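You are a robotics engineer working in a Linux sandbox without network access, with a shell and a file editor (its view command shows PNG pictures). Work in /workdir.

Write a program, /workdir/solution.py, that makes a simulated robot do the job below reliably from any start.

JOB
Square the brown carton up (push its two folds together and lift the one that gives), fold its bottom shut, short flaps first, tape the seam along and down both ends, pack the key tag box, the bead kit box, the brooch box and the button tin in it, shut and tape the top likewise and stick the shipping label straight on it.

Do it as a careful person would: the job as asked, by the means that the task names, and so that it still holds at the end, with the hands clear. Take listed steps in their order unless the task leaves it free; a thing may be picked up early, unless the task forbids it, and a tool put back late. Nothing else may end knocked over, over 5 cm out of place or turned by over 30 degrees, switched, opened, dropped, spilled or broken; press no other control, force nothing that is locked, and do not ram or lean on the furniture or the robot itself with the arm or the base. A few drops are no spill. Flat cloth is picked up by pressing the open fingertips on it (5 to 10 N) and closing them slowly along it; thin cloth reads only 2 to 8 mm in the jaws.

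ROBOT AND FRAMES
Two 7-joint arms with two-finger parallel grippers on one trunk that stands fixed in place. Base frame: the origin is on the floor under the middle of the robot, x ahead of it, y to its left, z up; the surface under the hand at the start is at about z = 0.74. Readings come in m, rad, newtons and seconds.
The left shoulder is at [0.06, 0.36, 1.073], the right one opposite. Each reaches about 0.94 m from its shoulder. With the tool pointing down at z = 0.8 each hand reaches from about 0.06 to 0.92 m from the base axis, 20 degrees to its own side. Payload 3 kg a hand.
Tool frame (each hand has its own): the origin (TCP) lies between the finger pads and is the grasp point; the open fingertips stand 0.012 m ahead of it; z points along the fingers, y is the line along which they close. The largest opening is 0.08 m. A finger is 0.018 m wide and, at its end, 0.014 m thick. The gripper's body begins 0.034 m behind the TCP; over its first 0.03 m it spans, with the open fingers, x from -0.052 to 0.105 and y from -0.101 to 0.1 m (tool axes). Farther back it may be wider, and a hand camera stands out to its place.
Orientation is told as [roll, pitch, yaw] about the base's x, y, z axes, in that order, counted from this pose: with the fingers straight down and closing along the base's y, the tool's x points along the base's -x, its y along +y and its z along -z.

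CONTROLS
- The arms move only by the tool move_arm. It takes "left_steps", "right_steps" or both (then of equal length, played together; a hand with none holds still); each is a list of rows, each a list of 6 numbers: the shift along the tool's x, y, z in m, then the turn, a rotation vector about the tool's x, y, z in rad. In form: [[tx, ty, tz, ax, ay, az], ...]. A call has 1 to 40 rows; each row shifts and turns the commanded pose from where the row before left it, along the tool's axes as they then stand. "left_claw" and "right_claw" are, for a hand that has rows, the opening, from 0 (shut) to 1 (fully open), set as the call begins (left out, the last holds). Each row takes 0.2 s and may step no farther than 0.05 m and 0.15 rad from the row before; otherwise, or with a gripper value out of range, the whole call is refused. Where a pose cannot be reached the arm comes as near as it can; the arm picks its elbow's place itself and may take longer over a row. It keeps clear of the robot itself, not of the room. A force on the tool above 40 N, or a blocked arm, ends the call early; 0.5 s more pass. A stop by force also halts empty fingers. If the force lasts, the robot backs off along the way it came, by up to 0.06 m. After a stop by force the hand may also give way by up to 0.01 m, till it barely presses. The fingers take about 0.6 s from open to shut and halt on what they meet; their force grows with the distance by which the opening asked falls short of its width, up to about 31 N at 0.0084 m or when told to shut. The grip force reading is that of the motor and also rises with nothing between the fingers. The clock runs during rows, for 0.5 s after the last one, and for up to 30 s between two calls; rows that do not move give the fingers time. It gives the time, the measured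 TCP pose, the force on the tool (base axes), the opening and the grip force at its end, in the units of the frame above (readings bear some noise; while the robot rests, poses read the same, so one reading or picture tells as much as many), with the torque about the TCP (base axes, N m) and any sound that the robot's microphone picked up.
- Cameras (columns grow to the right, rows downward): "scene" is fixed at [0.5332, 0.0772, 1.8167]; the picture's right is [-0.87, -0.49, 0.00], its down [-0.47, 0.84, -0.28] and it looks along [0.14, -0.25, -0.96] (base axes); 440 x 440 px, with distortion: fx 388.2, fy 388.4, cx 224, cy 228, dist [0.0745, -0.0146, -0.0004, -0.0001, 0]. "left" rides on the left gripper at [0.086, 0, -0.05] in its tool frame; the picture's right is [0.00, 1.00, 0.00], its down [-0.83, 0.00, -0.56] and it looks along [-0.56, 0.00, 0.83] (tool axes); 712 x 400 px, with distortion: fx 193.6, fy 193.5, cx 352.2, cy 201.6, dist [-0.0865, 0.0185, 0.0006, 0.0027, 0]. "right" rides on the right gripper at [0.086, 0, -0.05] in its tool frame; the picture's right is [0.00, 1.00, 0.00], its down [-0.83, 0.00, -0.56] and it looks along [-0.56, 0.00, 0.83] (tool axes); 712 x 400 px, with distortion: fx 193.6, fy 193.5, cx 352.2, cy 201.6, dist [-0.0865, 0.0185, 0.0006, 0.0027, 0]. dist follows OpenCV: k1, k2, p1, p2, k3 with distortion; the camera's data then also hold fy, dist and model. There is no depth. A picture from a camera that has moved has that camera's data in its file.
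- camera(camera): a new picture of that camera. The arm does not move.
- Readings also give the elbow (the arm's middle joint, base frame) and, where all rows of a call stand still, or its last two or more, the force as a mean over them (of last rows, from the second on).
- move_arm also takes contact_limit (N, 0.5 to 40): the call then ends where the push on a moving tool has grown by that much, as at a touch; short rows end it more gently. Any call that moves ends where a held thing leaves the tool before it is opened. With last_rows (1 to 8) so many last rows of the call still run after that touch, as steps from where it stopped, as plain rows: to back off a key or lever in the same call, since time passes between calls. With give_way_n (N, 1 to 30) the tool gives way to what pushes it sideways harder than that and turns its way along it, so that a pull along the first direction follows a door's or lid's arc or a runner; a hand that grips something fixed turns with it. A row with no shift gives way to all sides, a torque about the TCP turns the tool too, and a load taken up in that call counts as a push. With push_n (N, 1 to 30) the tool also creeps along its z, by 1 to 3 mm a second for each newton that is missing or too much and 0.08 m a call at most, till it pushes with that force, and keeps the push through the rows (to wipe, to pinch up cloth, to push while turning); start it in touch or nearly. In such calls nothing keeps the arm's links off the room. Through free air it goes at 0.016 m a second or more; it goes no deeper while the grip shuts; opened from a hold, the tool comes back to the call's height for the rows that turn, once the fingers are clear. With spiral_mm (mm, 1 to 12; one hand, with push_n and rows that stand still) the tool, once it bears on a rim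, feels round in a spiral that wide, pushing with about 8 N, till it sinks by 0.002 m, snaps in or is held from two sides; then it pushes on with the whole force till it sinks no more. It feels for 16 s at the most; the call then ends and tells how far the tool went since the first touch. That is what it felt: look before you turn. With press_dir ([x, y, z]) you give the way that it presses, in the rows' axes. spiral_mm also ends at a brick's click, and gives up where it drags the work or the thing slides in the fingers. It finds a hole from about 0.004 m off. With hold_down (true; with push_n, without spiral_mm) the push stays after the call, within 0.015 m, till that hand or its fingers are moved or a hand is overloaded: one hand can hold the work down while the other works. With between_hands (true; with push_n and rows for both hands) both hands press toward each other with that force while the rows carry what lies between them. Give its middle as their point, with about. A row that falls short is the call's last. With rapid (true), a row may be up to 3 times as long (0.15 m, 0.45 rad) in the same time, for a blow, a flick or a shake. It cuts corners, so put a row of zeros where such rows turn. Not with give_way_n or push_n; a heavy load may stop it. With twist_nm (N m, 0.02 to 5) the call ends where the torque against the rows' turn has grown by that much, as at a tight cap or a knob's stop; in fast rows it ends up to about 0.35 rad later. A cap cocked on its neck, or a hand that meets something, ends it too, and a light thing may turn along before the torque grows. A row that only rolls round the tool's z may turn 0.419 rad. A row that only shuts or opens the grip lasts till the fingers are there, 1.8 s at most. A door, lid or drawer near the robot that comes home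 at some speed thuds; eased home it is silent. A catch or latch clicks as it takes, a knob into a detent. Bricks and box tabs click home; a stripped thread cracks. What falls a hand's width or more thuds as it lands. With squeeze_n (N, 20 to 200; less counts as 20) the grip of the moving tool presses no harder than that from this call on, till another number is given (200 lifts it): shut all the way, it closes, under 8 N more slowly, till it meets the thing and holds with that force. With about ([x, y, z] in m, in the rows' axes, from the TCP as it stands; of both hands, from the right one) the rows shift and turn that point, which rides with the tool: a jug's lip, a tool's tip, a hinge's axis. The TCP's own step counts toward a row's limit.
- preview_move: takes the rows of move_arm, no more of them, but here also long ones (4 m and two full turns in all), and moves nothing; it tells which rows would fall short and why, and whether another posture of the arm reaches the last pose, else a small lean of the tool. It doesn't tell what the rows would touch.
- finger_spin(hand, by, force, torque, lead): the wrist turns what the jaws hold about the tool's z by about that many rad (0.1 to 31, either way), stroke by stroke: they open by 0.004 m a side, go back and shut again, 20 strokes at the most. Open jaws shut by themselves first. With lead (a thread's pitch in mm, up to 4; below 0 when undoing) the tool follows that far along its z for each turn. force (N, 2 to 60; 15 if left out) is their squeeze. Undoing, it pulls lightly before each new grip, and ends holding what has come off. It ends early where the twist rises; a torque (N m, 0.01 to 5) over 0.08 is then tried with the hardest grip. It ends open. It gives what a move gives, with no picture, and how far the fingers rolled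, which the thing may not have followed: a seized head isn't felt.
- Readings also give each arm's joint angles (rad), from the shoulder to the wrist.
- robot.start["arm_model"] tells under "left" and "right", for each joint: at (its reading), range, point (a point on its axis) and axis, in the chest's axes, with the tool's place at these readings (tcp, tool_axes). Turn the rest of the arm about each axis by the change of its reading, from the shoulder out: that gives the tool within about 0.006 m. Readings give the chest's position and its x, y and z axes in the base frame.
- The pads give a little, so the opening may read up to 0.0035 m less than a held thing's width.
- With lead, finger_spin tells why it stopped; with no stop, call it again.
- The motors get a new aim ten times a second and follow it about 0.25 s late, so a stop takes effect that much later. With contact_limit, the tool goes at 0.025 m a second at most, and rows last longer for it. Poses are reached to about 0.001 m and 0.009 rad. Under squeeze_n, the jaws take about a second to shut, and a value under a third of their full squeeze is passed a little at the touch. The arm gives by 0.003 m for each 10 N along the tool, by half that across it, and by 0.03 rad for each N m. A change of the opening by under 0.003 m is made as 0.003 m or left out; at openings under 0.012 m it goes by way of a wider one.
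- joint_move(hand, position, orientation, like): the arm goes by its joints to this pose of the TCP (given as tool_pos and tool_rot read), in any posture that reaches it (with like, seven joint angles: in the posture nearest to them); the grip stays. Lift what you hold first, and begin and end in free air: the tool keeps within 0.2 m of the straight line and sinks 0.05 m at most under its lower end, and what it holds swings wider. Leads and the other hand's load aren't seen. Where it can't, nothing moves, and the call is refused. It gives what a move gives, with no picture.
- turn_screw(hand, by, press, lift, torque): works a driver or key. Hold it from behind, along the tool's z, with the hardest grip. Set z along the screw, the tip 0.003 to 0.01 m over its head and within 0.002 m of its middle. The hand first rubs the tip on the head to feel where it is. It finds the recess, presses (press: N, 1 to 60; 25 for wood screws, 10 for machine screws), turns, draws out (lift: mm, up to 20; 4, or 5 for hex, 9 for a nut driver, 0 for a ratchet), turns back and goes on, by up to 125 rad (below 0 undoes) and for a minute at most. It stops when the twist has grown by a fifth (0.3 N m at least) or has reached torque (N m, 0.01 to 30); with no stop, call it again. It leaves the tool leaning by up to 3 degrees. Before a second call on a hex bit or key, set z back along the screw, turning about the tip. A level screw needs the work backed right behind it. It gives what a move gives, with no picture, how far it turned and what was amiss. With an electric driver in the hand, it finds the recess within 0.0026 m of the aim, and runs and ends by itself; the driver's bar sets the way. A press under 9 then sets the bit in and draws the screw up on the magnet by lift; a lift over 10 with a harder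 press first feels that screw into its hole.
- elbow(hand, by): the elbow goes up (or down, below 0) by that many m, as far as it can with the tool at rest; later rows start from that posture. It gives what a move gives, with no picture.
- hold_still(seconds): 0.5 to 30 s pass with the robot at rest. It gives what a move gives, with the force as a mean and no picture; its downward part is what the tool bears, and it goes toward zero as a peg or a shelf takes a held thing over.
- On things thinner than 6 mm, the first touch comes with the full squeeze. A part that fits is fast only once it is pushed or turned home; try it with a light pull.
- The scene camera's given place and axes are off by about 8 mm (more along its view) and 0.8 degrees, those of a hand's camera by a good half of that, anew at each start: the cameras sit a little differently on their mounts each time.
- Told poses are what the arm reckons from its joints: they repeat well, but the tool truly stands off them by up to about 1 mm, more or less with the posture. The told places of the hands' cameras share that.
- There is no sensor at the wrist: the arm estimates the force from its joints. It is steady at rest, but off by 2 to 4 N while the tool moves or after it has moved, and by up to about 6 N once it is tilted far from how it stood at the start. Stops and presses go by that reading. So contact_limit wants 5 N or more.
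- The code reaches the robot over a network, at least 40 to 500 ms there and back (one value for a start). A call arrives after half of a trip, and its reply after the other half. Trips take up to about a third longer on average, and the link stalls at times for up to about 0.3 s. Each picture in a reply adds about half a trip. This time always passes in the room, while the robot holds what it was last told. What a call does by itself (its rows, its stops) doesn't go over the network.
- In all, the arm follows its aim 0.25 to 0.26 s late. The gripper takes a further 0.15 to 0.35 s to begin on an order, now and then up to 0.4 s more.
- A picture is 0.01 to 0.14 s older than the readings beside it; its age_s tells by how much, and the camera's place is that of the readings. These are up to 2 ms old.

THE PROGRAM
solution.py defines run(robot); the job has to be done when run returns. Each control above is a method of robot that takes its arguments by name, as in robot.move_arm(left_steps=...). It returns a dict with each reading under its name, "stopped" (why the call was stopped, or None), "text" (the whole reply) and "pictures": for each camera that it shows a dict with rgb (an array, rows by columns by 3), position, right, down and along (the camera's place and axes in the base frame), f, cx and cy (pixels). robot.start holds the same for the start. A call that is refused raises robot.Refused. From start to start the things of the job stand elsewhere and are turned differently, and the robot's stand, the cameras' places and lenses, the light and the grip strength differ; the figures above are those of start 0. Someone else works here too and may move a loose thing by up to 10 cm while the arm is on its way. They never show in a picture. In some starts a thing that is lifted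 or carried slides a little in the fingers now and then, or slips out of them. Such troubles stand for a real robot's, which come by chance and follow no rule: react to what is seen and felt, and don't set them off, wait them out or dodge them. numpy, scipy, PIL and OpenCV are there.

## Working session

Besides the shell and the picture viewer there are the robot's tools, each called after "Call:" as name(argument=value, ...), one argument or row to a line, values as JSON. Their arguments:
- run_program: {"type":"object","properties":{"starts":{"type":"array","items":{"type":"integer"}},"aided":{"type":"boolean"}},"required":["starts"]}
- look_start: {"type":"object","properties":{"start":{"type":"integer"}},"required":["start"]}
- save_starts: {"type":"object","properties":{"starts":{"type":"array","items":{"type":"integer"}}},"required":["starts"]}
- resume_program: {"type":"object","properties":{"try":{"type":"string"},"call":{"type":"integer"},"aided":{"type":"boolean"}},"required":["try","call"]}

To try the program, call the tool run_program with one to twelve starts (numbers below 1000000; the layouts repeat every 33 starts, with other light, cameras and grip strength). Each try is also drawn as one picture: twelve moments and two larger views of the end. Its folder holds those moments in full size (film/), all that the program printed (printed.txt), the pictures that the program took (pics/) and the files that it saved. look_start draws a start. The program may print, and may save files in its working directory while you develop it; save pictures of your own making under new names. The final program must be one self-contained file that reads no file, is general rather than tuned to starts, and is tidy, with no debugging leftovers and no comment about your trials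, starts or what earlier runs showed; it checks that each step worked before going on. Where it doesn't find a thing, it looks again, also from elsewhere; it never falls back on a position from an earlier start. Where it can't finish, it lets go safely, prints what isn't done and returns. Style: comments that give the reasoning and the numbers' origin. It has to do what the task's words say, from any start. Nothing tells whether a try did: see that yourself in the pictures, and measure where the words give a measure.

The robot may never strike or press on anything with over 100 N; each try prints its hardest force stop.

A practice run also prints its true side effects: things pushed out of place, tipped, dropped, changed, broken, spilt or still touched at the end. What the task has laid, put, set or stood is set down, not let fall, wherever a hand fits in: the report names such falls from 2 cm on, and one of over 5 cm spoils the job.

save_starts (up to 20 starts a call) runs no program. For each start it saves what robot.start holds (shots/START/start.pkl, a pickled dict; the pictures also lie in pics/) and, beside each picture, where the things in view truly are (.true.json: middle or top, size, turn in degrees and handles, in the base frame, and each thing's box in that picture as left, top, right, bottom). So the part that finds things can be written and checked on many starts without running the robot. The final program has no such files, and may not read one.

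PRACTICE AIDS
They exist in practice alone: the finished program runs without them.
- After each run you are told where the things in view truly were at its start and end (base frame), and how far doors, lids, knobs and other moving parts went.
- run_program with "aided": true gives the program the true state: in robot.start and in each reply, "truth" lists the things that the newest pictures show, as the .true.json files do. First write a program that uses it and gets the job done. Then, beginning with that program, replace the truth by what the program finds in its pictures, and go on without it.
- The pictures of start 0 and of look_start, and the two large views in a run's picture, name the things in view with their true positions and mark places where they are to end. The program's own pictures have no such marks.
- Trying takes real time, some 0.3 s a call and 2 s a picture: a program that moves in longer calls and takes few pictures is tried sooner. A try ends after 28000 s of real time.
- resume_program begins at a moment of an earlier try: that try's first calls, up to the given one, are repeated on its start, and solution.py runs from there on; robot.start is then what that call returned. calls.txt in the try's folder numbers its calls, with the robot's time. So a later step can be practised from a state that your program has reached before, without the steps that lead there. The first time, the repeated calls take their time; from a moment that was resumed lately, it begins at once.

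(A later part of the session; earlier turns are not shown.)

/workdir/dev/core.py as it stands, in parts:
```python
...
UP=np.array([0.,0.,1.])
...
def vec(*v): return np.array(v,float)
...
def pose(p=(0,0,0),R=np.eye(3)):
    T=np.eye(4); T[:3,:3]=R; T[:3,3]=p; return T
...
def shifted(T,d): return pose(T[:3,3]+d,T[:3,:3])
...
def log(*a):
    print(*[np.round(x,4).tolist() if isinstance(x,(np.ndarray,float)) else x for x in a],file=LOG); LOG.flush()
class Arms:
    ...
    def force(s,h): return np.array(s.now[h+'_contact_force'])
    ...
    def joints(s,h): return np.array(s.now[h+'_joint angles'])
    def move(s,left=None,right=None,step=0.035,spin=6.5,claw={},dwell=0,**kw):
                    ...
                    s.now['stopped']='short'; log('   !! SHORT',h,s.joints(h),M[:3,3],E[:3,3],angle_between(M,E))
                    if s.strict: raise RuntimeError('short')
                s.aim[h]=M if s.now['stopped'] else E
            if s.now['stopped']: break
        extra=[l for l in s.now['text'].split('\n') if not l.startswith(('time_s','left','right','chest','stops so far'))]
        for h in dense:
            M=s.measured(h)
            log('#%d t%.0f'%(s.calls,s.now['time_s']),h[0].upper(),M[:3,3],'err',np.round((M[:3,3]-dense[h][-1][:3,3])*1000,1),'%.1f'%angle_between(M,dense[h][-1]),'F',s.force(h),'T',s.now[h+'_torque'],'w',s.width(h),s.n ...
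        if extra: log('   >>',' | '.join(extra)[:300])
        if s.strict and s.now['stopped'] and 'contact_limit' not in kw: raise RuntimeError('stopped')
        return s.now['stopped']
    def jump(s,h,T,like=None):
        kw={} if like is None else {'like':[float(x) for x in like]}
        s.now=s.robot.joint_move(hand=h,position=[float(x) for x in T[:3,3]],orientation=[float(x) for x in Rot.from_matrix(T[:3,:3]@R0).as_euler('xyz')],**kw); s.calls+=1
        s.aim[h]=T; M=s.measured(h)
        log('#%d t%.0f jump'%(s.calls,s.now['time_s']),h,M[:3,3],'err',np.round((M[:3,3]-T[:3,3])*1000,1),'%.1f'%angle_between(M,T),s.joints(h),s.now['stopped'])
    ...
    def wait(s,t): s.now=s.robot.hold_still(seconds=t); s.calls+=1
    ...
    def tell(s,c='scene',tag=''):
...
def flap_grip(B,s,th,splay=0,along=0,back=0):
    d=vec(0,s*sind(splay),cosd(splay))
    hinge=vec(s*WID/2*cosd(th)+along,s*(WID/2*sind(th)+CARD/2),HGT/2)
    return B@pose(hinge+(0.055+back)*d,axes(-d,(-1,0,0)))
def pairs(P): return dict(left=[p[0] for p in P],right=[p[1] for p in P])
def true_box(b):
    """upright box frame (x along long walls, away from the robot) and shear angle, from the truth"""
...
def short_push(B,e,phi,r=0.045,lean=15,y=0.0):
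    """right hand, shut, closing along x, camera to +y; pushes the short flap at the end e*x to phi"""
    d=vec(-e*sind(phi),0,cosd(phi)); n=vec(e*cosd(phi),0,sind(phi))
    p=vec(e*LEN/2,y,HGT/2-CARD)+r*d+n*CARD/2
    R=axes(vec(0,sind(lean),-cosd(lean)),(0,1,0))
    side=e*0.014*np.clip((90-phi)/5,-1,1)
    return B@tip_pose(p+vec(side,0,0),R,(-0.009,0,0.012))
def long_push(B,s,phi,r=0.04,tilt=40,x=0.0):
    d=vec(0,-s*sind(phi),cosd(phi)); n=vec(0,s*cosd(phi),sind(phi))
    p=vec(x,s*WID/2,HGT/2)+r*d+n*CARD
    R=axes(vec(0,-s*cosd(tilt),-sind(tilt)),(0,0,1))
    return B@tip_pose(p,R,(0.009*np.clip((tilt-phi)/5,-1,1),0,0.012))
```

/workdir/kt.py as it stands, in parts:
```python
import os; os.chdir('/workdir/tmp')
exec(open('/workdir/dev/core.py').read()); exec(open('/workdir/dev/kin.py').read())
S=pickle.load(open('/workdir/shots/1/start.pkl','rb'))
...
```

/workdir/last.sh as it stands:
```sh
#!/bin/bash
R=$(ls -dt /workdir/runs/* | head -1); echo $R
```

```bash
cd /workdir && R=$(./last.sh); echo $R; sed -E 's/ T \[[^]]*\]//' $R/log.txt | cut -c1-200
```

```text
/workdir/runs/021_start4
#1 t120 R [0.6199, -0.2664, 0.9685] err [-0.1, -0.8, 0.3] 0.5 F [-1.3, 1.1, 0.2] w 0.0602 0.1
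#2 t121 L [0.6204, -0.0534, 0.9546] err [0.4, 1.0, -0.8] 0.3 F [-2.0, -1.0, 2.2] w 0.0034 24.6
#2 t121 R [0.6203, -0.2952, 1.0434] err [0.3, -2.3, 0.0] 0.5 F [-1.1, 0.6, -0.3] w 0.0602 0.1
  TRUTH#3  babo=-12 bato=1 bawa=96 brown carton [0.62, -0.115, 0.873] yaw -180.0 tilt 61 frbo=-16 frto=1 lebo=0 lewa=84 ribo=1 riwa=84
#4 t122 L [0.6208, -0.0445, 0.9438] err [0.8, 1.1, -0.2] 0.4 F [-2.3, -1.3, 3.0] w 0.0034 25.2
#5 t126 R [0.4639, -0.1659, 1.0529] err [-0.3, -1.5, 1.0] 0.5 F [-2.3, -2.5, 1.5] w 0.0 19.5
[-0.674, -0.572, 0.953, 2.45, 0.812, 1.136, 1.395]
  TRUTH#6  babo=-7 bato=1 bawa=117 brown carton [0.62, -0.13, 0.886] yaw 179.0 tilt 37 frbo=-7 frto=1 lebo=0 lewa=63 ribo=1 riwa=63
#7 t127 R [0.473, -0.1662, 0.9786] err [-1.2, -1.8, 6.7] 0.6 F [-10.4, -6.1, 18.1] w 0.0 19.6
#8 t129 R [0.511, -0.1718, 0.9865] err [-15.6, -7.4, 26.5] 1.3 F [-3.3, -6.2, 6.7] w 0.0 19.5
   >> stopped in row 7 (right hand): the force on the tool passed its limit at 42 N (the readings are from after the stop); the commanded pose is now the measured one
  TRUTH#9 at 45 babo=43 bato=1 bawa=89 brown carton [0.635, -0.103, 0.862] yaw 172.0 tilt 57 frbo=-12 lebo=0 lewa=91 ribo=-2 rito=1 riwa=91
#10 t130 R [0.5235, -0.1695, 0.9809] err [25.3, -5.1, 9.0] 1.0 F [-1.9, -1.9, 6.3] w 0.0 0.1
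   >> stopped in row 4 (right hand): the force on the tool passed its limit at 52 N (the readings are from after the stop); the commanded pose is now the measured one
  TRUTH#11 free babo=63 bato=1 bawa=94 brown carton [0.635, -0.098, 0.858] yaw 180.0 tilt 59 frbo=-19 lebo=0 lewa=86 ribo=-2 rito=1 riwa=86
#12 t135 R [0.5366, -0.1631, 0.9505] err [-18.4, 1.3, 21.8] 2.2 F [-2.5, 0.2, 6.2] w 0.0 0.1
   >> stopped in row 20 (right hand): the force on the tool passed its limit at 40 N (the readings are from after the stop); the commanded pose is now the measured one
  TRUTH#13 at 90 babo=120 bato=1 bawa=89 brown carton [0.635, -0.102, 0.861] yaw 173.0 tilt 56 frbo=-18 lebo=0 lewa=91 ribo=1 rito=1 riwa=91
#14 t136 R [0.5449, -0.1616, 0.9516] err [21.3, 2.8, -10.9] 3.7 F [-0.6, 0.9, 6.4] w 0.0 0.0
   >> stopped in row 3 (right hand): the force on the tool passed its limit at 63 N (the readings are from after the stop); the commanded pose is now the measured one
  TRUTH#15 free babo=119 bato=1 bawa=89 brown carton [0.636, -0.099, 0.858] yaw 174.0 tilt 56 frbo=-17 lebo=0 lewa=91 ribo=2 rito=1 riwa=91
#16 t139 R [0.5408, -0.1659, 0.9533] err [-26.1, -1.5, 40.1] 1.2 F [-2.2, 0.4, 6.8] w 0.0 0.1
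   >> stopped in row 12 (right hand): the force on the tool passed its limit at 50 N (the readings are from after the stop); the commanded pose is now the measured one
  TRUTH#17 at 110 babo=123 bato=1 bawa=89 brown carton [0.636, -0.098, 0.857] yaw 175.0 tilt 56 frbo=-17 lebo=0 lewa=91 ribo=0 rito=1 riwa=91
#18 t140 R [0.5491, -0.1664, 0.9531] err [15.0, -2.0, 2.2] 2.9 F [-1.8, 0.9, 5.9] w 0.0 0.2
   >> stopped in row 3 (right hand): the force on the tool passed its limit at 48 N (the readings are from after the stop); the commanded pose is now the measured one
  TRUTH#19 free babo=122 bato=1 bawa=88 brown carton [0.638, -0.097, 0.854] yaw 176.0 tilt 56 frbo=-16 lebo=0 lewa=92 ribo=1 rito=1 riwa=92
#20 t142 R [0.5419, -0.1647, 0.9524] err [-20.0, -0.3, 49.9] 1.4 F [-2.2, 0.2, 5.2] w 0.0 0.0
   >> stopped in row 7 (right hand): the force on the tool passed its limit at 48 N (the readings are from after the stop); the commanded pose is now the measured one
  TRUTH#21 at 125 babo=124 bato=1 bawa=92 brown carton [0.639, -0.096, 0.853] yaw 176.0 tilt 55 frbo=-15 lebo=0 lewa=88 ribo=-0 rito=2 riwa=88
#22 t143 R [0.5503, -0.1643, 0.9516] err [11.3, 0.1, 11.3] 2.6 F [-2.1, 2.4, 8.2] w 0.0 0.1
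   >> stopped in row 3 (right hand): the force on the tool passed its limit at 56 N (the readings are from after the stop); the commanded pose is now the measured one
  TRUTH#23 free babo=123 bato=1 bawa=89 brown carton [0.638, -0.095, 0.851] yaw 176.0 tilt 55 frbo=-15 lebo=0 lewa=91 ribo=0 rito=1 riwa=91
#24 t144 R [0.5505, -0.1657, 1.0487] err [0.2, -1.4, -2.9] 0.9 F [-1.1, -0.2, -0.2] w 0.0 0.0
#25 t147 R [0.7668, -0.168, 0.9737] err [1.0, -3.6, 1.8] 0.7 F [-4.7, 0.5, 9.2] w 0.0 0.0
#26 t150 R [0.7158, -0.1724, 0.9726] err [39.6, -8.0, 66.7] 3.7 F [-0.2, 0.2, 6.7] w 0.0 0.2
   >> stopped in row 16 (right hand): the force on the tool passed its limit at 47 N (the readings are from after the stop); the commanded pose is now the measured one
  TRUTH#27 at 120 babo=80 bato=1 bawa=95 brown carton [0.634, -0.089, 0.845] yaw -179.0 tilt 62 frbo=-21 lebo=-8 leto=-1 lewa=85 ribo=-10 riwa=85
#28 t152 R [0.7101, -0.1742, 0.9725] err [7.8, -9.8, 28.5] 3.9 F [-0.3, 0.9, 8.0] w 0.0 0.0
   >> stopped in row 4 (right hand): the force on the tool passed its limit at 52 N (the readings are from after the stop); the commanded pose is now the measured one
  TRUTH#29 free babo=80 bato=1 bawa=95 brown carton [0.631, -0.09, 0.845] yaw 179.0 tilt 61 frbo=-21 lebo=-8 leto=-1 lewa=85 ribo=-10 riwa=85
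#30 t153 R [0.709, -0.1735, 1.0711] err [-1.1, 0.7, -1.4] 0.4 F [0.1, 0.5, -0.7] w 0.0 0.0
  TRUTH#31  babo=73 bawa=96 brown carton [0.632, -0.095, 0.849] yaw 177.0 tilt 55 frbo=-16 frto=1 lebo=-6 lewa=84 ribo=-8 riwa=84
```

```bash
cd /workdir && python3 - <<'E'
s=open('dev/core.py').read()
s=s.replace("""        if extra: log('   >>',' | '.join(extra)[:300])
""","""        if extra: log('   >>',' | '.join(extra)[:300])
        if s.strict and s.now['stopped'] and 'contact_limit' not in kw: raise RuntimeError('stopped')
""")
open('dev/core.py','w').write(s)
E
cat > dev/e13.py <<'E'
def run(robot):
    b=Arms(robot)
    B=pose((0.62,-0.17,0.866),np.eye(3))
    def both(sp): return flap_grip(B,1,90,sp),flap_grip(B,-1,90,sp)
    b.move(**pairs([both(a) for a in (40,50,60)]),step=0.01); b.tell('scene','60')
    b.move(**pairs([both(a) for a in (50,40,35)]),step=0.01); b.tell('scene','35')
    G=flap_grip(B,-1,90,35)
    b.move(right=G,claw={'right':0.06},step=0.005,dwell=4); b.tell()
    b.move(right=G@pose((0,0,-0.08)))
    b.move(right=shifted(short_push(B,-1,0),vec(-0.03,0,0.08)),claw={'right':0}); log(b.joints('right')); b.tell()
    for e,tops in ((-1,(45,90,110,125)),(1,(120,))):
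        b.move(right=[shifted(short_push(B,e,0),vec(e*0.02,0,0.06)),shifted(short_push(B,e,0),vec(e*0.02,0,0.0))])
        last=0
        for top in tops:
            b.move(right=[short_push(B,e,a) for a in range(last,top+1,5)],step=0.01); b.tell('scene','at %d'%top)
            last=max(0,top-60)
            b.move(right=[short_push(B,e,a) for a in range(top,last-1,-10)],step=0.01); b.tell('scene','free')
        b.move(right=shifted(b.aim['right'],UP*0.1))
    b.tell('right')
E
cat dev/core.py dev/e13.py > solution.py
```

```text
(no output)
```

Call:
resume_program(
  try="020_start4",
  call=89,
  aided=true,
)

```text
start 4: the program crashed; ended at 164 s after 29 calls; force stops 1, the hardest at 43 N; side effects: order carton front bottom is still touched; order carton left bottom is still touched; picture: runs/022_start4/film.png
truly, at the start (base frame, m): brown carton middle [0.578, -0.154, 0.742], turned -99.0 degrees; key tag box middle [0.502, 0.026, 0.754], turned -16.0 degrees; brown carton inside top [0.533, -0.147, 0.818], turned -99.0 degrees; bead kit box middle [0.46, 0.125, 0.757], turned -90.0 degrees; brooch box middle [0.652, 0.025, 0.756], turned 80.0 degrees; button tin middle [0.568, 0.123, 0.754], turned 123.0 degrees; shipping label middle [0.746, 0.017, 0.815], turned -105.0 degrees; brown carton back wall middle [0.554, -0.302, 0.751], turned to 178.0 degrees (shut 90.0, open 0.0); brown carton back top flap middle [0.642, -0.316, 0.751], turned to 0.0 degrees (shut 90.0, open 0.0); brown carton back bottom flap middle [0.467, -0.288, 0.751], turned to 0.0 degrees (shut 90.0, open 0.0); brown carton front top flap middle [0.665, -0.168, 0.742], turned to 0.0 degrees (shut 90.0, open 0.0); brown carton left wall middle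 [0.583, -0.119, 0.748], turned to 2.0 degrees (shut 90.0, open 0.0); brown carton front bottom flap middle [0.49, -0.14, 0.742], turned to 0.0 degrees (shut 90.0, open 0.0); brown carton left top flap middle [0.667, -0.132, 0.748], turned to 0.0 degrees (shut 90.0, open 0.0); label feeder middle [0.771, 0.01, 0.777], turned -105.0 degrees; red tape gun middle [0.596, -0.574, 0.769], turned 10.0 degrees
truly, at the end (base frame, m): brown carton middle [0.618, -0.093, 0.866], turned 179.0 degrees; key tag box middle [0.502, 0.026, 0.754], turned -16.0 degrees; brown carton inside top [0.617, -0.17, 0.911], turned 179.0 degrees; bead kit box middle [0.46, 0.125, 0.757], turned -90.0 degrees; brooch box middle [0.652, 0.025, 0.756], turned 80.0 degrees; button tin middle [0.568, 0.123, 0.754], turned 123.0 degrees; shipping label middle [0.746, 0.017, 0.815], turned -105.0 degrees; brown carton front bottom flap middle [0.618, -0.071, 0.948], turned to -35.5 degrees (shut 90.0, open 0.0); brown carton left bottom flap middle [0.684, -0.158, 0.95], turned to 13.2 degrees (shut 90.0, open 0.0); brown carton left wall middle [0.692, -0.162, 0.866], turned to 60.3 degrees (shut 90.0, open 0.0); brown carton right bottom flap middle [0.493, -0.172, 0.938], turned to 49.2 degrees (shut 90.0, open 0.0); brown carton left top flap middle [0.692, -0.162, 0.782], turned to 0.0 degrees (shut 90.0, open 0.0); brown carton back bottom flap middle [0.542, -0.245, 0.95], turned to -29.7 degrees (shut 90.0, open 0.0); brown carton front top flap middle [0.618, -0.094, 0.778], turned to 0.4 degrees (shut 90.0, open 0.0); brown carton back wall middle [0.542, -0.226, 0.866], turned to 119.7 degrees (shut 90.0, open 0.0); brown carton right wall middle [0.468, -0.157, 0.867], turned to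 60.3 degrees (shut 90.0, open 0.0)
truly, parts that move: brown carton back wall turns from 90 (shut) to 0 (open) degrees: 178 at the start, 67.1 to 178 on the way, 119.7 at the end; brown carton back top flap turns from 90 (shut) to 0 (open) degrees: 0 at the start, 0 to 1.2 on the way, 0.7 at the end; brown carton back bottom flap turns from 90 (shut) to 0 (open) degrees: 0 at the start, -60.2 to 0 on the way, -29.7 at the end; brown carton front top flap turns from 90 (shut) to 0 (open) degrees: 0 at the start, -1 to 1.7 on the way, 0.4 at the end; brown carton left wall turns from 90 (shut) to 0 (open) degrees: 2 at the start, 2 to 112.9 on the way, 60.3 at the end; brown carton front bottom flap turns from 90 (shut) to 0 (open) degrees: 0 at the start, -59.3 to 0 on the way, -35.5 at the end; brown carton left top flap turns from 90 (shut) to 0 (open) degrees: 0 at the start, 0 to 0 on the way, 0 at the end; brown carton left bottom flap turns from 90 (shut) to 0 (open) degrees: 0 at the start, 0 to 13.2 on the way, 13.2 at the end
Traceback (most recent call last):
  File "solution.py", line 148, in run
    b.move(right=[short_push(B,e,a) for a in range(last,top+1,5)],step=0.01); b.tell('scene','at %d'%top)
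    ~~~~~~^^^^^^^^^^^^^^^^^^^^^^^^^^^^^^^^^^^^^^^^^^^^^^^^^^^^^^^^^^^^^^^^^^
  File "solution.py", line 78, in move
    if s.strict and s.now['stopped'] and 'contact_limit' not in kw: raise RuntimeError('stopped')
                                                                    ^^^^^^^^^^^^^^^^^^^^^^^^^^^^^
RuntimeError: stopped
```

```bash
cd /workdir && cat > lg.sh <<'E'
#!/bin/bash
R=$(/workdir/last.sh); echo $R; sed -E 's/ T \[[^]]*\]//; s/brown carton/C/; s/red tape gun/G/' $R/log.txt | cut -c1-${1:-170}; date
E
chmod +x lg.sh; ./lg.sh
```

```text
/workdir/runs/022_start4
#1 t120 L [0.6201, -0.0467, 0.9442] err [0.1, -1.1, 0.2] 0.3 F [-1.2, -6.4, 5.2] w 0.0034 24.8
#1 t120 R [0.6194, -0.2934, 0.9442] err [-0.6, 1.0, 0.2] 0.5 F [-0.9, 6.1, 2.6] w 0.0034 25.3
  TRUTH#2 60 babo=-60 bato=1 bawa=90 C [0.619, -0.093, 0.866] yaw -180.0 tilt 90 frbo=-59 frto=1 lebo=0 lewa=90 ribo=1 riwa=90
#3 t122 L [0.6209, -0.0613, 0.9614] err [0.9, 0.4, -0.2] 0.1 F [-0.5, -4.1, 0.8] w 0.0034 24.6
#3 t122 R [0.6194, -0.2781, 0.9614] err [-0.6, 0.2, -0.2] 0.6 F [-1.5, 4.7, -0.8] w 0.0034 24.9
  TRUTH#4 35 babo=-36 bato=1 bawa=90 C [0.62, -0.092, 0.868] yaw -180.0 tilt 90 frbo=-36 frto=1 lebo=0 lewa=90 ribo=1 riwa=90
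#5 t124 R [0.6199, -0.2794, 0.9618] err [-0.1, -1.1, 0.2] 0.5 F [-0.9, 0.8, -0.2] w 0.0598 0.1
  TRUTH#6  babo=-28 bato=1 bawa=96 C [0.62, -0.091, 0.867] yaw -180.0 tilt 90 frbo=-35 frto=1 lebo=0 lewa=84 ribo=1 riwa=84
#7 t125 R [0.6196, -0.3258, 1.0274] err [-0.4, -1.6, 0.3] 0.5 F [-1.5, 0.2, -1.9] w 0.0598 0.1
#8 t129 R [0.4646, -0.1653, 1.0528] err [0.4, -0.9, 0.9] 0.6 F [-0.5, 0.1, -0.7] w 0.0 19.4
[-0.803, -0.675, 1.042, 2.433, 0.911, 1.227, 1.325]
  TRUTH#9  babo=-28 bawa=96 C [0.62, -0.091, 0.867] yaw -180.0 tilt 90 frbo=-34 frto=0 lebo=0 leto=0 lewa=84 ribo=1 riwa=84
#10 t130 R [0.4746, -0.1651, 0.973] err [0.4, -0.7, 1.1] 0.5 F [-0.9, 0.3, -0.2] w 0.0 19.2
#11 t133 R [0.5262, -0.1653, 0.9615] err [-0.4, -0.9, 1.5] 0.6 F [-5.4, 0.7, 4.5] w 0.0 19.9
  TRUTH#12 at 45 babo=-28 bawa=72 C [0.621, -0.091, 0.866] yaw -179.0 tilt 90 frbo=-34 frto=0 lebo=0 lewa=108 ribo=14 rito=1 riwa=108
#13 t135 R [0.4985, -0.165, 0.9732] err [0.3, -0.6, 1.3] 0.5 F [-0.6, -0.2, -0.4] w 0.0 19.2
  TRUTH#14 free babo=-28 bawa=83 C [0.62, -0.093, 0.867] yaw -180.0 tilt 88 frbo=-32 frto=0 lebo=0 lewa=97 ribo=3 rito=1 riwa=97
#15 t139 R [0.5522, -0.1643, 0.9351] err [-2.8, 0.1, 6.4] 0.7 F [-16.2, 0.8, 21.1] w 0.0 18.9
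  TRUTH#16 at 90 babo=-28 bawa=67 C [0.626, -0.089, 0.866] yaw -176.0 tilt 90 frbo=-35 frto=-1 lebo=0 lewa=113 ribo=56 rito=1 riwa=113
#17 t141 R [0.517, -0.1651, 0.9669] err [0.0, -0.7, 0.1] 0.5 F [-0.7, 0.1, -0.6] w 0.0 19.4
  TRUTH#18 free babo=-28 bawa=90 C [0.623, -0.091, 0.869] yaw -179.0 tilt 90 frbo=-35 frto=1 lebo=0 lewa=90 ribo=28 rito=1 riwa=90
#19 t146 R [0.5669, -0.1663, 0.9183] err [0.0, -1.9, 5.1] 0.6 F [-8.2, -2.1, 15.3] w 0.0 20.0
  TRUTH#20 at 110 babo=-28 bato=1 bawa=88 C [0.626, -0.088, 0.867] yaw -174.0 tilt 90 frbo=-34 frto=-1 lebo=0 ribo=106 rito=1 riwa=92
#21 t148 R [0.5294, -0.1657, 0.9575] err [0.1, -1.3, 0.3] 0.5 F [-0.5, 0.0, -0.2] w 0.0 19.4
  TRUTH#22 free babo=-28 bawa=97 C [0.623, -0.092, 0.869] yaw -178.0 tilt 90 frbo=-35 frto=2 lebo=0 lewa=83 ribo=56 rito=1 riwa=83
#23 t152 R [0.5624, -0.1656, 0.9051] err [0.5, -1.2, 2.6] 0.5 F [-1.4, 0.4, 6.2] w 0.0 19.4
  TRUTH#24 at 125 babo=-28 bato=1 bawa=87 C [0.623, -0.091, 0.868] yaw -177.0 tilt 90 frbo=-35 frto=0 lebo=0 ribo=128 rito=1 riwa=93
#25 t155 R [0.5365, -0.1657, 0.9471] err [0.5, -1.3, -0.4] 0.5 F [-0.1, 0.8, -1.3] w 0.0 19.6
  TRUTH#26 free babo=-28 bawa=95 C [0.622, -0.092, 0.868] yaw -179.0 tilt 90 frbo=-35 frto=2 lebo=0 lewa=85 ribo=69 rito=1 riwa=85
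#27 t156 R [0.5358, -0.1662, 1.0482] err [-0.2, -1.8, 0.7] 0.5 F [0.1, -0.5, -0.6] w 0.0 19.8
#28 t158 R [0.7664, -0.1671, 0.9717] err [0.6, -2.7, -0.2] 0.6 F [-0.6, 1.0, -0.4] w 0.0 20.5
#29 t164 R [0.7054, -0.1657, 0.9583] err [29.2, -1.3, 52.4] 1.5 F [-4.2, -1.2, 14.3] w 0.0027 0.1
   >> stopped in row 20 (right hand): the force on the tool passed its limit at 43 N (the readings are from after the stop); the commanded pose is now the measured one
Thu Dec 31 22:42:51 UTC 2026
```

```bash
cd /workdir && cat > dev/e14.py <<'E'
def run(robot):
    b=Arms(robot)
    B=pose((0.62,-0.17,0.866),np.eye(3))
    e=-1
    def free(top):
        b.move(right=[short_push(B,e,a) for a in range(top,70,-10)],step=0.01)
        b.move(right=shifted(b.aim['right'],UP*0.04),step=0.01); b.tell('scene','free')
    b.tell(); b.wait(15); log(b.force('right')); b.tell()
    free(125); b.wait(15); b.tell('scene','15 s later')
    for top in (125,125,140):
        b.move(right=[short_push(B,e,a,r=0.045 if a<130 else 0.04) for a in range(70,top+1,5)],step=0.01); b.tell('scene','at %d'%top)
        free(125)
    b.tell('right')
E
cat dev/core.py dev/e14.py > solution.py
```

```text
(no output)
```

Call:
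resume_program(
  try="022_start4",
  call=112,
  aided=true,
)

```text
start 4: the program ran to its end; ended at 211 s after 24 calls; force stops 0; side effects: order carton front bottom is still touched; picture: runs/023_start4/film.png
truly, at the start (base frame, m): brown carton middle [0.578, -0.154, 0.742], turned -99.0 degrees; key tag box middle [0.502, 0.026, 0.754], turned -16.0 degrees; brown carton inside top [0.533, -0.147, 0.818], turned -99.0 degrees; bead kit box middle [0.46, 0.125, 0.757], turned -90.0 degrees; brooch box middle [0.652, 0.025, 0.756], turned 80.0 degrees; button tin middle [0.568, 0.123, 0.754], turned 123.0 degrees; shipping label middle [0.746, 0.017, 0.815], turned -105.0 degrees; brown carton back wall middle [0.554, -0.302, 0.751], turned to 178.0 degrees (shut 90.0, open 0.0); brown carton back top flap middle [0.642, -0.316, 0.751], turned to 0.0 degrees (shut 90.0, open 0.0); brown carton back bottom flap middle [0.467, -0.288, 0.751], turned to 0.0 degrees (shut 90.0, open 0.0); brown carton front top flap middle [0.665, -0.168, 0.742], turned to 0.0 degrees (shut 90.0, open 0.0); brown carton left wall middle [0.583, -0.119, 0.748], turned to 2.0 degrees (shut 90.0, open 0.0); brown carton front bottom flap middle [0.49, -0.14, 0.742], turned to 0.0 degrees (shut 90.0, open 0.0); brown carton left top flap middle [0.667, -0.132, 0.748], turned to 0.0 degrees (shut 90.0, open 0.0); label feeder middle [0.771, 0.01, 0.777], turned -105.0 degrees; red tape gun middle [0.596, -0.574, 0.769], turned 10.0 degrees
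truly, at the end (base frame, m): brown carton middle [0.621, -0.091, 0.867], turned -180.0 degrees; key tag box middle [0.502, 0.026, 0.754], turned -16.0 degrees; brown carton inside top [0.621, -0.168, 0.912], turned -180.0 degrees; bead kit box middle [0.46, 0.125, 0.757], turned -90.0 degrees; brooch box middle [0.652, 0.025, 0.756], turned 80.0 degrees; button tin middle [0.568, 0.123, 0.754], turned 123.0 degrees; shipping label middle [0.746, 0.017, 0.815], turned -105.0 degrees; brown carton front bottom flap middle [0.62, -0.069, 0.949], turned to -34.7 degrees (shut 90.0, open 0.0); brown carton right bottom flap middle [0.544, -0.17, 0.911], turned to 94.6 degrees (shut 90.0, open 0.0); brown carton right wall middle [0.506, -0.169, 0.867], turned to 87.4 degrees (shut 90.0, open 0.0); brown carton back bottom flap middle [0.615, -0.263, 0.952], turned to -27.9 degrees (shut 90.0, open 0.0); brown carton left bottom flap middle [0.729, -0.167, 0.953], turned to 0.0 degrees (shut 90.0, open 0.0); brown carton back wall middle [0.615, -0.245, 0.867], turned to 92.6 degrees (shut 90.0, open 0.0); brown carton left wall middle [0.73, -0.168, 0.868], turned to 87.4 degrees (shut 90.0, open 0.0); brown carton front top flap middle [0.621, -0.093, 0.778], turned to 1.2 degrees (shut 90.0, open 0.0); brown carton right top flap middle [0.507, -0.169, 0.782], turned to 1.1 degrees (shut 90.0, open 0.0)
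truly, parts that move: brown carton back wall turns from 90 (shut) to 0 (open) degrees: 178 at the start, 67.1 to 178 on the way, 92.6 at the end; brown carton back top flap turns from 90 (shut) to 0 (open) degrees: 0 at the start, 0 to 1.2 on the way, 0.6 at the end; brown carton back bottom flap turns from 90 (shut) to 0 (open) degrees: 0 at the start, -60.2 to 0 on the way, -27.9 at the end; brown carton front top flap turns from 90 (shut) to 0 (open) degrees: 0 at the start, -1 to 2.3 on the way, 1.2 at the end; brown carton left wall turns from 90 (shut) to 0 (open) degrees: 2 at the start, 2 to 112.9 on the way, 87.4 at the end; brown carton front bottom flap turns from 90 (shut) to 0 (open) degrees: 0 at the start, -59.3 to 0 on the way, -34.7 at the end; brown carton left top flap turns from 90 (shut) to 0 (open) degrees: 0 at the start, 0 to 0 on the way, 0 at the end; brown carton left bottom flap turns from 90 (shut) to 0 (open) degrees: 0 at the start, 0 to 0 on the way, 0 at the end
```

```bash
cd /workdir && ./lg.sh
```

```text
/workdir/runs/023_start4
  TRUTH#1  babo=-28 bato=1 bawa=87 C [0.623, -0.091, 0.868] yaw -177.0 tilt 90 frbo=-35 frto=0 lebo=0 ribo=128 rito=1 riwa=93
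[-1.3, 0.7, 5.9]
  TRUTH#3  babo=-28 bato=1 bawa=87 C [0.623, -0.091, 0.868] yaw -177.0 tilt 90 frbo=-35 frto=0 lebo=0 ribo=129 rito=1 riwa=93
#4 t170 R [0.5385, -0.1641, 0.9376] err [-0.5, 0.3, -2.7] 0.4 F [0.6, -0.4, -1.3] w 0.0 19.8
#5 t172 R [0.5379, -0.1641, 0.9782] err [-1.1, 0.3, -2.1] 0.4 F [-0.2, 0.5, -1.0] w 0.0 19.9
  TRUTH#6 free babo=-28 bawa=93 C [0.622, -0.092, 0.868] yaw -179.0 tilt 89 frbo=-35 frto=1 lebo=0 lewa=87 ribo=88 rito=1 riwa=87
  TRUTH#8 15 s later babo=-28 bawa=96 C [0.622, -0.092, 0.868] yaw -179.0 tilt 89 frbo=-35 frto=1 lebo=0 lewa=84 ribo=78 rito=1 riwa=84
#9 t191 R [0.5625, -0.1642, 0.9014] err [0.6, 0.2, -1.1] 0.4 F [-1.0, 0.5, 4.1] w 0.0 19.5
  TRUTH#10 at 125 babo=-28 bato=0 bawa=87 C [0.621, -0.091, 0.867] yaw -178.0 tilt 90 frbo=-35 frto=2 lebo=0 ribo=130 rito=1 riwa=93
#11 t194 R [0.5387, -0.1644, 0.937] err [-0.3, 0.0, -3.3] 0.4 F [1.2, 0.4, 1.2] w 0.0 20.0
#12 t195 R [0.5383, -0.1639, 0.9773] err [-0.7, 0.5, -3.0] 0.4 F [0.5, 1.2, -0.5] w 0.0 19.5
  TRUTH#13 free babo=-28 bawa=96 C [0.621, -0.092, 0.867] yaw -179.0 tilt 89 frbo=-34 frto=1 lebo=0 lewa=84 ribo=78 rito=1 riwa=84
#14 t199 R [0.5624, -0.164, 0.9012] err [0.5, 0.4, -1.3] 0.4 F [-1.0, -0.2, 4.2] w 0.0 19.4
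  TRUTH#15 at 125 babo=-28 bato=0 bawa=87 C [0.621, -0.091, 0.867] yaw -179.0 tilt 90 frbo=-35 frto=2 lebo=0 ribo=129 rito=1 riwa=93
#16 t201 R [0.539, -0.1631, 0.9371] err [-0.0, 1.3, -3.2] 0.4 F [-0.9, 0.4, -1.6] w 0.0 19.7
#17 t202 R [0.5392, -0.1639, 0.9777] err [0.2, 0.5, -2.6] 0.4 F [-0.7, -0.7, -1.5] w 0.0 19.7
  TRUTH#18 free babo=-28 bawa=93 C [0.621, -0.092, 0.867] yaw -179.0 tilt 90 frbo=-35 frto=1 lebo=0 lewa=87 ribo=86 rito=1 riwa=87
#19 t207 R [0.5519, -0.1647, 0.896] err [0.8, -0.3, -1.4] 0.4 F [0.6, -1.0, 3.0] w 0.0 19.7
  TRUTH#20 at 140 babo=-28 bato=1 bawa=91 C [0.621, -0.091, 0.867] yaw -180.0 tilt 90 frbo=-35 frto=2 lebo=0 ribo=137 rito=1 riwa=89
#21 t210 R [0.5391, -0.1634, 0.937] err [0.1, 1.0, -3.3] 0.4 F [-0.3, -0.1, -1.6] w 0.0 19.3
#22 t211 R [0.5391, -0.1632, 0.9771] err [0.1, 1.2, -3.2] 0.4 F [-0.6, 2.0, -1.4] w 0.0 19.4
  TRUTH#23 free babo=-28 bawa=93 C [0.621, -0.091, 0.867] yaw -180.0 tilt 90 frbo=-35 frto=1 lebo=0 lewa=87 ribo=95 rito=1 riwa=87
  TRUTH#24  babo=-28 bawa=93 C [0.621, -0.091, 0.867] yaw -180.0 tilt 90 frbo=-35 frto=1 lebo=0 lewa=87 ribo=95 rito=1 riwa=87
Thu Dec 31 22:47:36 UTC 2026
```

```bash
cd /workdir && cat > dev/e15.py <<'E'
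def run(robot):
    b=Arms(robot)
    B=pose((0.62,-0.169,0.866),np.eye(3))
    e=1
    b.move(right=shifted(b.aim['right'],UP*0.07))
    b.move(right=[shifted(short_push(B,e,0,0.055),vec(e*0.02,0,0.06)),shifted(short_push(B,e,0,0.055),vec(e*0.02,0,0.0))])
    for seg in (range(0,21,5),range(25,46,5),range(50,91,5),range(95,136,5)):
        b.move(right=[short_push(B,e,a,r=np.interp(a,(0,135),(0.055,0.04))) for a in seg],step=0.01); b.tell()
    b.move(right=shifted(b.aim['right'],UP*0.15),step=0.015); b.tell()
    G=b.aim['left']
    b.move(left=G,claw={'left':0.06},dwell=4)
    b.move(left=G@pose((0,0,-0.08)))
    P=[long_push(B,s,-35,r=0.05) for s in (1,-1)]
    b.move(left=shifted(P[0],vec(0,0.07,0.1)),right=shifted(P[1],vec(0,-0.07,0.1)),claw={'left':0.08,'right':0.08})
    log(b.joints('left'),b.joints('right'))
    b.move(left=shifted(P[0],vec(0,0.05,0.0)),right=shifted(P[1],vec(0,-0.05,0.0))); b.tell()
    for seg in (range(-35,1,5),range(5,46,5),range(50,81,5),(85,90),(95,)):
        b.move(**pairs([[long_push(B,s,a,r=0.05 if a<50 else 0.04) for s in (1,-1)] for a in seg]),step=0.012); b.tell()
    b.move(left=shifted(b.aim['left'],vec(0,0.05,0.1)),right=shifted(b.aim['right'],vec(0,-0.05,0.1)),step=0.015); b.tell()
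    b.tell('right')
E
cat dev/core.py dev/e15.py > solution.py; tail -2 runs/023_start4/calls.txt
```

```text
135 211.0 s camera
136 211.0 s camera
```

Call:
resume_program(
  try="023_start4",
  call=134,
  aided=true,
)

```text
start 4: the program crashed; ended at 223 s after 9 calls; force stops 0; side effects: order carton left bottom is still touched; order carton front bottom is still touched; picture: runs/024_start4/film.png
truly, at the start (base frame, m): brown carton middle [0.578, -0.154, 0.742], turned -99.0 degrees; key tag box middle [0.502, 0.026, 0.754], turned -16.0 degrees; brown carton inside top [0.533, -0.147, 0.818], turned -99.0 degrees; bead kit box middle [0.46, 0.125, 0.757], turned -90.0 degrees; brooch box middle [0.652, 0.025, 0.756], turned 80.0 degrees; button tin middle [0.568, 0.123, 0.754], turned 123.0 degrees; shipping label middle [0.746, 0.017, 0.815], turned -105.0 degrees; brown carton back wall middle [0.554, -0.302, 0.751], turned to 178.0 degrees (shut 90.0, open 0.0); brown carton back top flap middle [0.642, -0.316, 0.751], turned to 0.0 degrees (shut 90.0, open 0.0); brown carton back bottom flap middle [0.467, -0.288, 0.751], turned to 0.0 degrees (shut 90.0, open 0.0); brown carton front top flap middle [0.665, -0.168, 0.742], turned to 0.0 degrees (shut 90.0, open 0.0); brown carton left wall middle [0.583, -0.119, 0.748], turned to 2.0 degrees (shut 90.0, open 0.0); brown carton front bottom flap middle [0.49, -0.14, 0.742], turned to 0.0 degrees (shut 90.0, open 0.0); brown carton left top flap middle [0.667, -0.132, 0.748], turned to 0.0 degrees (shut 90.0, open 0.0); label feeder middle [0.771, 0.01, 0.777], turned -105.0 degrees; red tape gun middle [0.596, -0.574, 0.769], turned 10.0 degrees
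truly, at the end (base frame, m): brown carton middle [0.616, -0.09, 0.868], turned 176.0 degrees; key tag box middle [0.502, 0.026, 0.754], turned -16.0 degrees; brown carton inside top [0.611, -0.166, 0.912], turned 176.0 degrees; bead kit box middle [0.46, 0.125, 0.757], turned -90.0 degrees; brooch box middle [0.652, 0.025, 0.756], turned 80.0 degrees; button tin middle [0.568, 0.123, 0.754], turned 123.0 degrees; shipping label middle [0.746, 0.017, 0.815], turned -105.0 degrees; brown carton front bottom flap middle [0.618, -0.068, 0.95], turned to -34.2 degrees (shut 90.0, open 0.0); brown carton left bottom flap middle [0.683, -0.17, 0.901], turned to 109.7 degrees (shut 90.0, open 0.0); brown carton left wall middle [0.718, -0.174, 0.866], turned to 87.2 degrees (shut 90.0, open 0.0); brown carton back wall middle [0.598, -0.242, 0.868], turned to 92.8 degrees (shut 90.0, open 0.0); brown carton back bottom flap middle [0.597, -0.26, 0.952], turned to -27.9 degrees (shut 90.0, open 0.0); brown carton left top flap middle [0.717, -0.174, 0.781], turned to 0.0 degrees (shut 90.0, open 0.0); brown carton right bottom flap middle [0.533, -0.162, 0.922], turned to 79.4 degrees (shut 90.0, open 0.0); brown carton front top flap middle [0.615, -0.089, 0.779], turned to 0.0 degrees (shut 90.0, open 0.0); brown carton back top flap middle [0.597, -0.242, 0.779], turned to -0.6 degrees (shut 90.0, open 0.0)
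truly, parts that move: brown carton back wall turns from 90 (shut) to 0 (open) degrees: 178 at the start, 86.9 to 178 on the way, 92.8 at the end; brown carton back top flap turns from 90 (shut) to 0 (open) degrees: 0 at the start, -0.6 to 0.7 on the way, -0.6 at the end; brown carton back bottom flap turns from 90 (shut) to 0 (open) degrees: 0 at the start, -27.9 to 0 on the way, -27.9 at the end; brown carton front top flap turns from 90 (shut) to 0 (open) degrees: 0 at the start, 0 to 2.3 on the way, 0 at the end; brown carton left wall turns from 90 (shut) to 0 (open) degrees: 2 at the start, 2 to 87.4 on the way, 87.2 at the end; brown carton front bottom flap turns from 90 (shut) to 0 (open) degrees: 0 at the start, -35.4 to 0 on the way, -34.2 at the end; brown carton left top flap turns from 90 (shut) to 0 (open) degrees: 0 at the start, 0 to 0 on the way, 0 at the end; brown carton right bottom flap turns from 90 (shut) to 0 (open) degrees: 128.4 at the start, 77.9 to 137.1 on the way, 79.4 at the end
Traceback (most recent call last):
  File "solution.py", line 141, in run
    b.move(right=[short_push(B,e,a,r=np.interp(a,(0,135),(0.055,0.04))) for a in seg],step=0.01); b.tell()
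    ~~~~~~^^^^^^^^^^^^^^^^^^^^^^^^^^^^^^^^^^^^^^^^^^^^^^^^^^^^^^^^^^^^^^^^^^^^^^^^^^^^^^^^^^^^^^
  File "solution.py", line 70, in move
    if s.strict: raise RuntimeError('short')
                 ^^^^^^^^^^^^^^^^^^^^^^^^^^^
RuntimeError: short
```

```bash
cd /workdir && ./lg.sh
```

```text
/workdir/runs/024_start4
#1 t212 R [0.5396, -0.1638, 1.0474] err [0.4, -0.7, 0.1] 0.5 F [-0.5, 0.3, -1.3] w 0.0 18.9
#2 t214 R [0.7671, -0.165, 0.9823] err [1.3, -1.6, 0.4] 0.4 F [0.4, -1.1, -1.1] w 0.0 19.8
#3 t216 R [0.7288, -0.1654, 0.9786] err [1.2, -2.0, 1.5] 0.4 F [4.7, -0.5, 2.5] w 0.0 19.3
  TRUTH#4  babo=-28 bawa=93 C [0.619, -0.091, 0.866] yaw 180.0 tilt 90 frbo=-35 frto=1 lebo=14 leto=0 lewa=87 ribo=94 riwa=87
#5 t218 R [0.7108, -0.1646, 0.9666] err [0.9, -1.2, 3.1] 0.3 F [1.6, -0.1, 6.2] w 0.0 19.8
  TRUTH#6  babo=-28 bawa=93 C [0.619, -0.091, 0.866] yaw 180.0 tilt 90 frbo=-35 frto=1 lebo=38 leto=0 lewa=87 ribo=94 riwa=87
#7 t220 R [0.688, -0.1649, 0.9324] err [3.0, -1.5, 3.7] 0.5 F [6.4, -0.5, 6.6] w 0.0 19.4
  TRUTH#8  babo=-28 bawa=93 C [0.617, -0.092, 0.866] yaw 178.0 tilt 90 frbo=-35 frto=0 lebo=85 leto=0 lewa=87 ribo=79 riwa=87
   !! SHORT right [-2.613, -0.478, 2.845, 1.859, 0.545, 0.81, 1.468] [0.681, -0.1649, 0.9171] [0.6865, -0.1634, 0.8999] 0.8466
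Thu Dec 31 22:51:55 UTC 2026
```

```bash
cd /workdir && python3 - <<'E'
s=open('dev/e15.py').read()
s=s.replace("""    B=pose((0.62,-0.169,0.866),np.eye(3))
    e=1
    b.move(right=shifted(b.aim['right'],UP*0.07))
    b.move(right=[shifted(short_push(B,e,0,0.055),vec(e*0.02,0,0.06)),shifted(short_push(B,e,0,0.055),vec(e*0.02,0,0.0))])
    for seg in (range(0,21,5),range(25,46,5),range(50,91,5),range(95,136,5)):
        b.move(right=[short_push(B,e,a,r=np.interp(a,(0,135),(0.055,0.04))) for a in seg],step=0.01); b.tell()
    b.move(right=shifted(b.aim['right'],UP*0.15),step=0.015); b.tell()
""","""    b.move(right=shifted(b.aim['right'],vec(0,-0.03,0.15)))
    b.jump('right',b.aim['right'],like=(0,0.3,0,1.8,0,1.2,1.5)); b.tell()
    B,th=true_box(b); log(B[:3,3],B[:3,0],th)
    for e in (1,-1):
        b.move(right=shifted(short_push(B,e,60,0.05),vec(0,0,0.06)))
        b.move(right=[short_push(B,e,a,r=np.interp(a,(0,135),(0.055,0.04))) for a in range(60,136,5)],step=0.01); b.tell()
        b.move(right=shifted(b.aim['right'],UP*0.13),step=0.015); b.tell(); log(b.joints('right'))
    B,th=true_box(b); log(B[:3,3],B[:3,0],th)
""")
open('dev/e15.py','w').write(s)
E
cat dev/core.py dev/e15.py > solution.py
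```

```text
(no output)
```

Call:
resume_program(
  try="024_start4",
  call=141,
  aided=true,
)

```text
start 4: the program ran to its end; ended at 264 s after 31 calls; force stops 0; side effects: none; picture: runs/025_start4/film.png
truly, at the start (base frame, m): brown carton middle [0.578, -0.154, 0.742], turned -99.0 degrees; key tag box middle [0.502, 0.026, 0.754], turned -16.0 degrees; brown carton inside top [0.533, -0.147, 0.818], turned -99.0 degrees; bead kit box middle [0.46, 0.125, 0.757], turned -90.0 degrees; brooch box middle [0.652, 0.025, 0.756], turned 80.0 degrees; button tin middle [0.568, 0.123, 0.754], turned 123.0 degrees; shipping label middle [0.746, 0.017, 0.815], turned -105.0 degrees; brown carton back wall middle [0.554, -0.302, 0.751], turned to 178.0 degrees (shut 90.0, open 0.0); brown carton back top flap middle [0.642, -0.316, 0.751], turned to 0.0 degrees (shut 90.0, open 0.0); brown carton back bottom flap middle [0.467, -0.288, 0.751], turned to 0.0 degrees (shut 90.0, open 0.0); brown carton front top flap middle [0.665, -0.168, 0.742], turned to 0.0 degrees (shut 90.0, open 0.0); brown carton left wall middle [0.583, -0.119, 0.748], turned to 2.0 degrees (shut 90.0, open 0.0); brown carton front bottom flap middle [0.49, -0.14, 0.742], turned to 0.0 degrees (shut 90.0, open 0.0); brown carton left top flap middle [0.667, -0.132, 0.748], turned to 0.0 degrees (shut 90.0, open 0.0); label feeder middle [0.771, 0.01, 0.777], turned -105.0 degrees; red tape gun middle [0.596, -0.574, 0.769], turned 10.0 degrees
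truly, at the end (base frame, m): brown carton middle [0.733, -0.07, 0.866], turned -177.0 degrees; key tag box middle [0.502, 0.026, 0.754], turned -16.0 degrees; brown carton inside top [0.737, -0.147, 0.911], turned -177.0 degrees; bead kit box middle [0.46, 0.125, 0.757], turned -90.0 degrees; brooch box middle [0.652, 0.025, 0.756], turned 80.0 degrees; button tin middle [0.568, 0.123, 0.754], turned 123.0 degrees; shipping label middle [0.746, 0.017, 0.815], turned -105.0 degrees; brown carton back bottom flap middle [0.654, -0.216, 0.952], turned to -24.2 degrees (shut 90.0, open 0.0); brown carton right bottom flap middle [0.602, -0.152, 0.943], turned to 38.7 degrees (shut 90.0, open 0.0); brown carton front bottom flap middle [0.733, -0.053, 0.951], turned to -26.6 degrees (shut 90.0, open 0.0); brown carton right wall middle [0.582, -0.139, 0.866], turned to 54.9 degrees (shut 90.0, open 0.0); brown carton back wall middle [0.653, -0.2, 0.866], turned to 125.1 degrees (shut 90.0, open 0.0); brown carton left bottom flap middle [0.783, -0.118, 0.942], turned to 41.4 degrees (shut 90.0, open 0.0); brown carton left wall middle [0.805, -0.132, 0.866], turned to 54.9 degrees (shut 90.0, open 0.0); brown carton right top flap middle [0.582, -0.139, 0.782], turned to 1.0 degrees (shut 90.0, open 0.0); brown carton back top flap middle [0.653, -0.2, 0.778], turned to 0.4 degrees (shut 90.0, open 0.0)
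truly, parts that move: brown carton back wall turns from 90 (shut) to 0 (open) degrees: 178 at the start, 92.6 to 178 on the way, 125.1 at the end; brown carton back top flap turns from 90 (shut) to 0 (open) degrees: 0 at the start, -1.4 to 0.4 on the way, 0.4 at the end; brown carton back bottom flap turns from 90 (shut) to 0 (open) degrees: 0 at the start, -27.9 to 0 on the way, -24.2 at the end; brown carton front top flap turns from 90 (shut) to 0 (open) degrees: 0 at the start, -0.1 to 1.2 on the way, 0.8 at the end; brown carton left wall turns from 90 (shut) to 0 (open) degrees: 2 at the start, 2 to 87.4 on the way, 54.9 at the end; brown carton front bottom flap turns from 90 (shut) to 0 (open) degrees: 0 at the start, -35 to 0 on the way, -26.6 at the end; brown carton left top flap turns from 90 (shut) to 0 (open) degrees: 0 at the start, 0 to 0 on the way, 0 at the end; brown carton right bottom flap turns from 90 (shut) to 0 (open) degrees: 94.6 at the start, 21.2 to 132.9 on the way, 38.7 at the end
```

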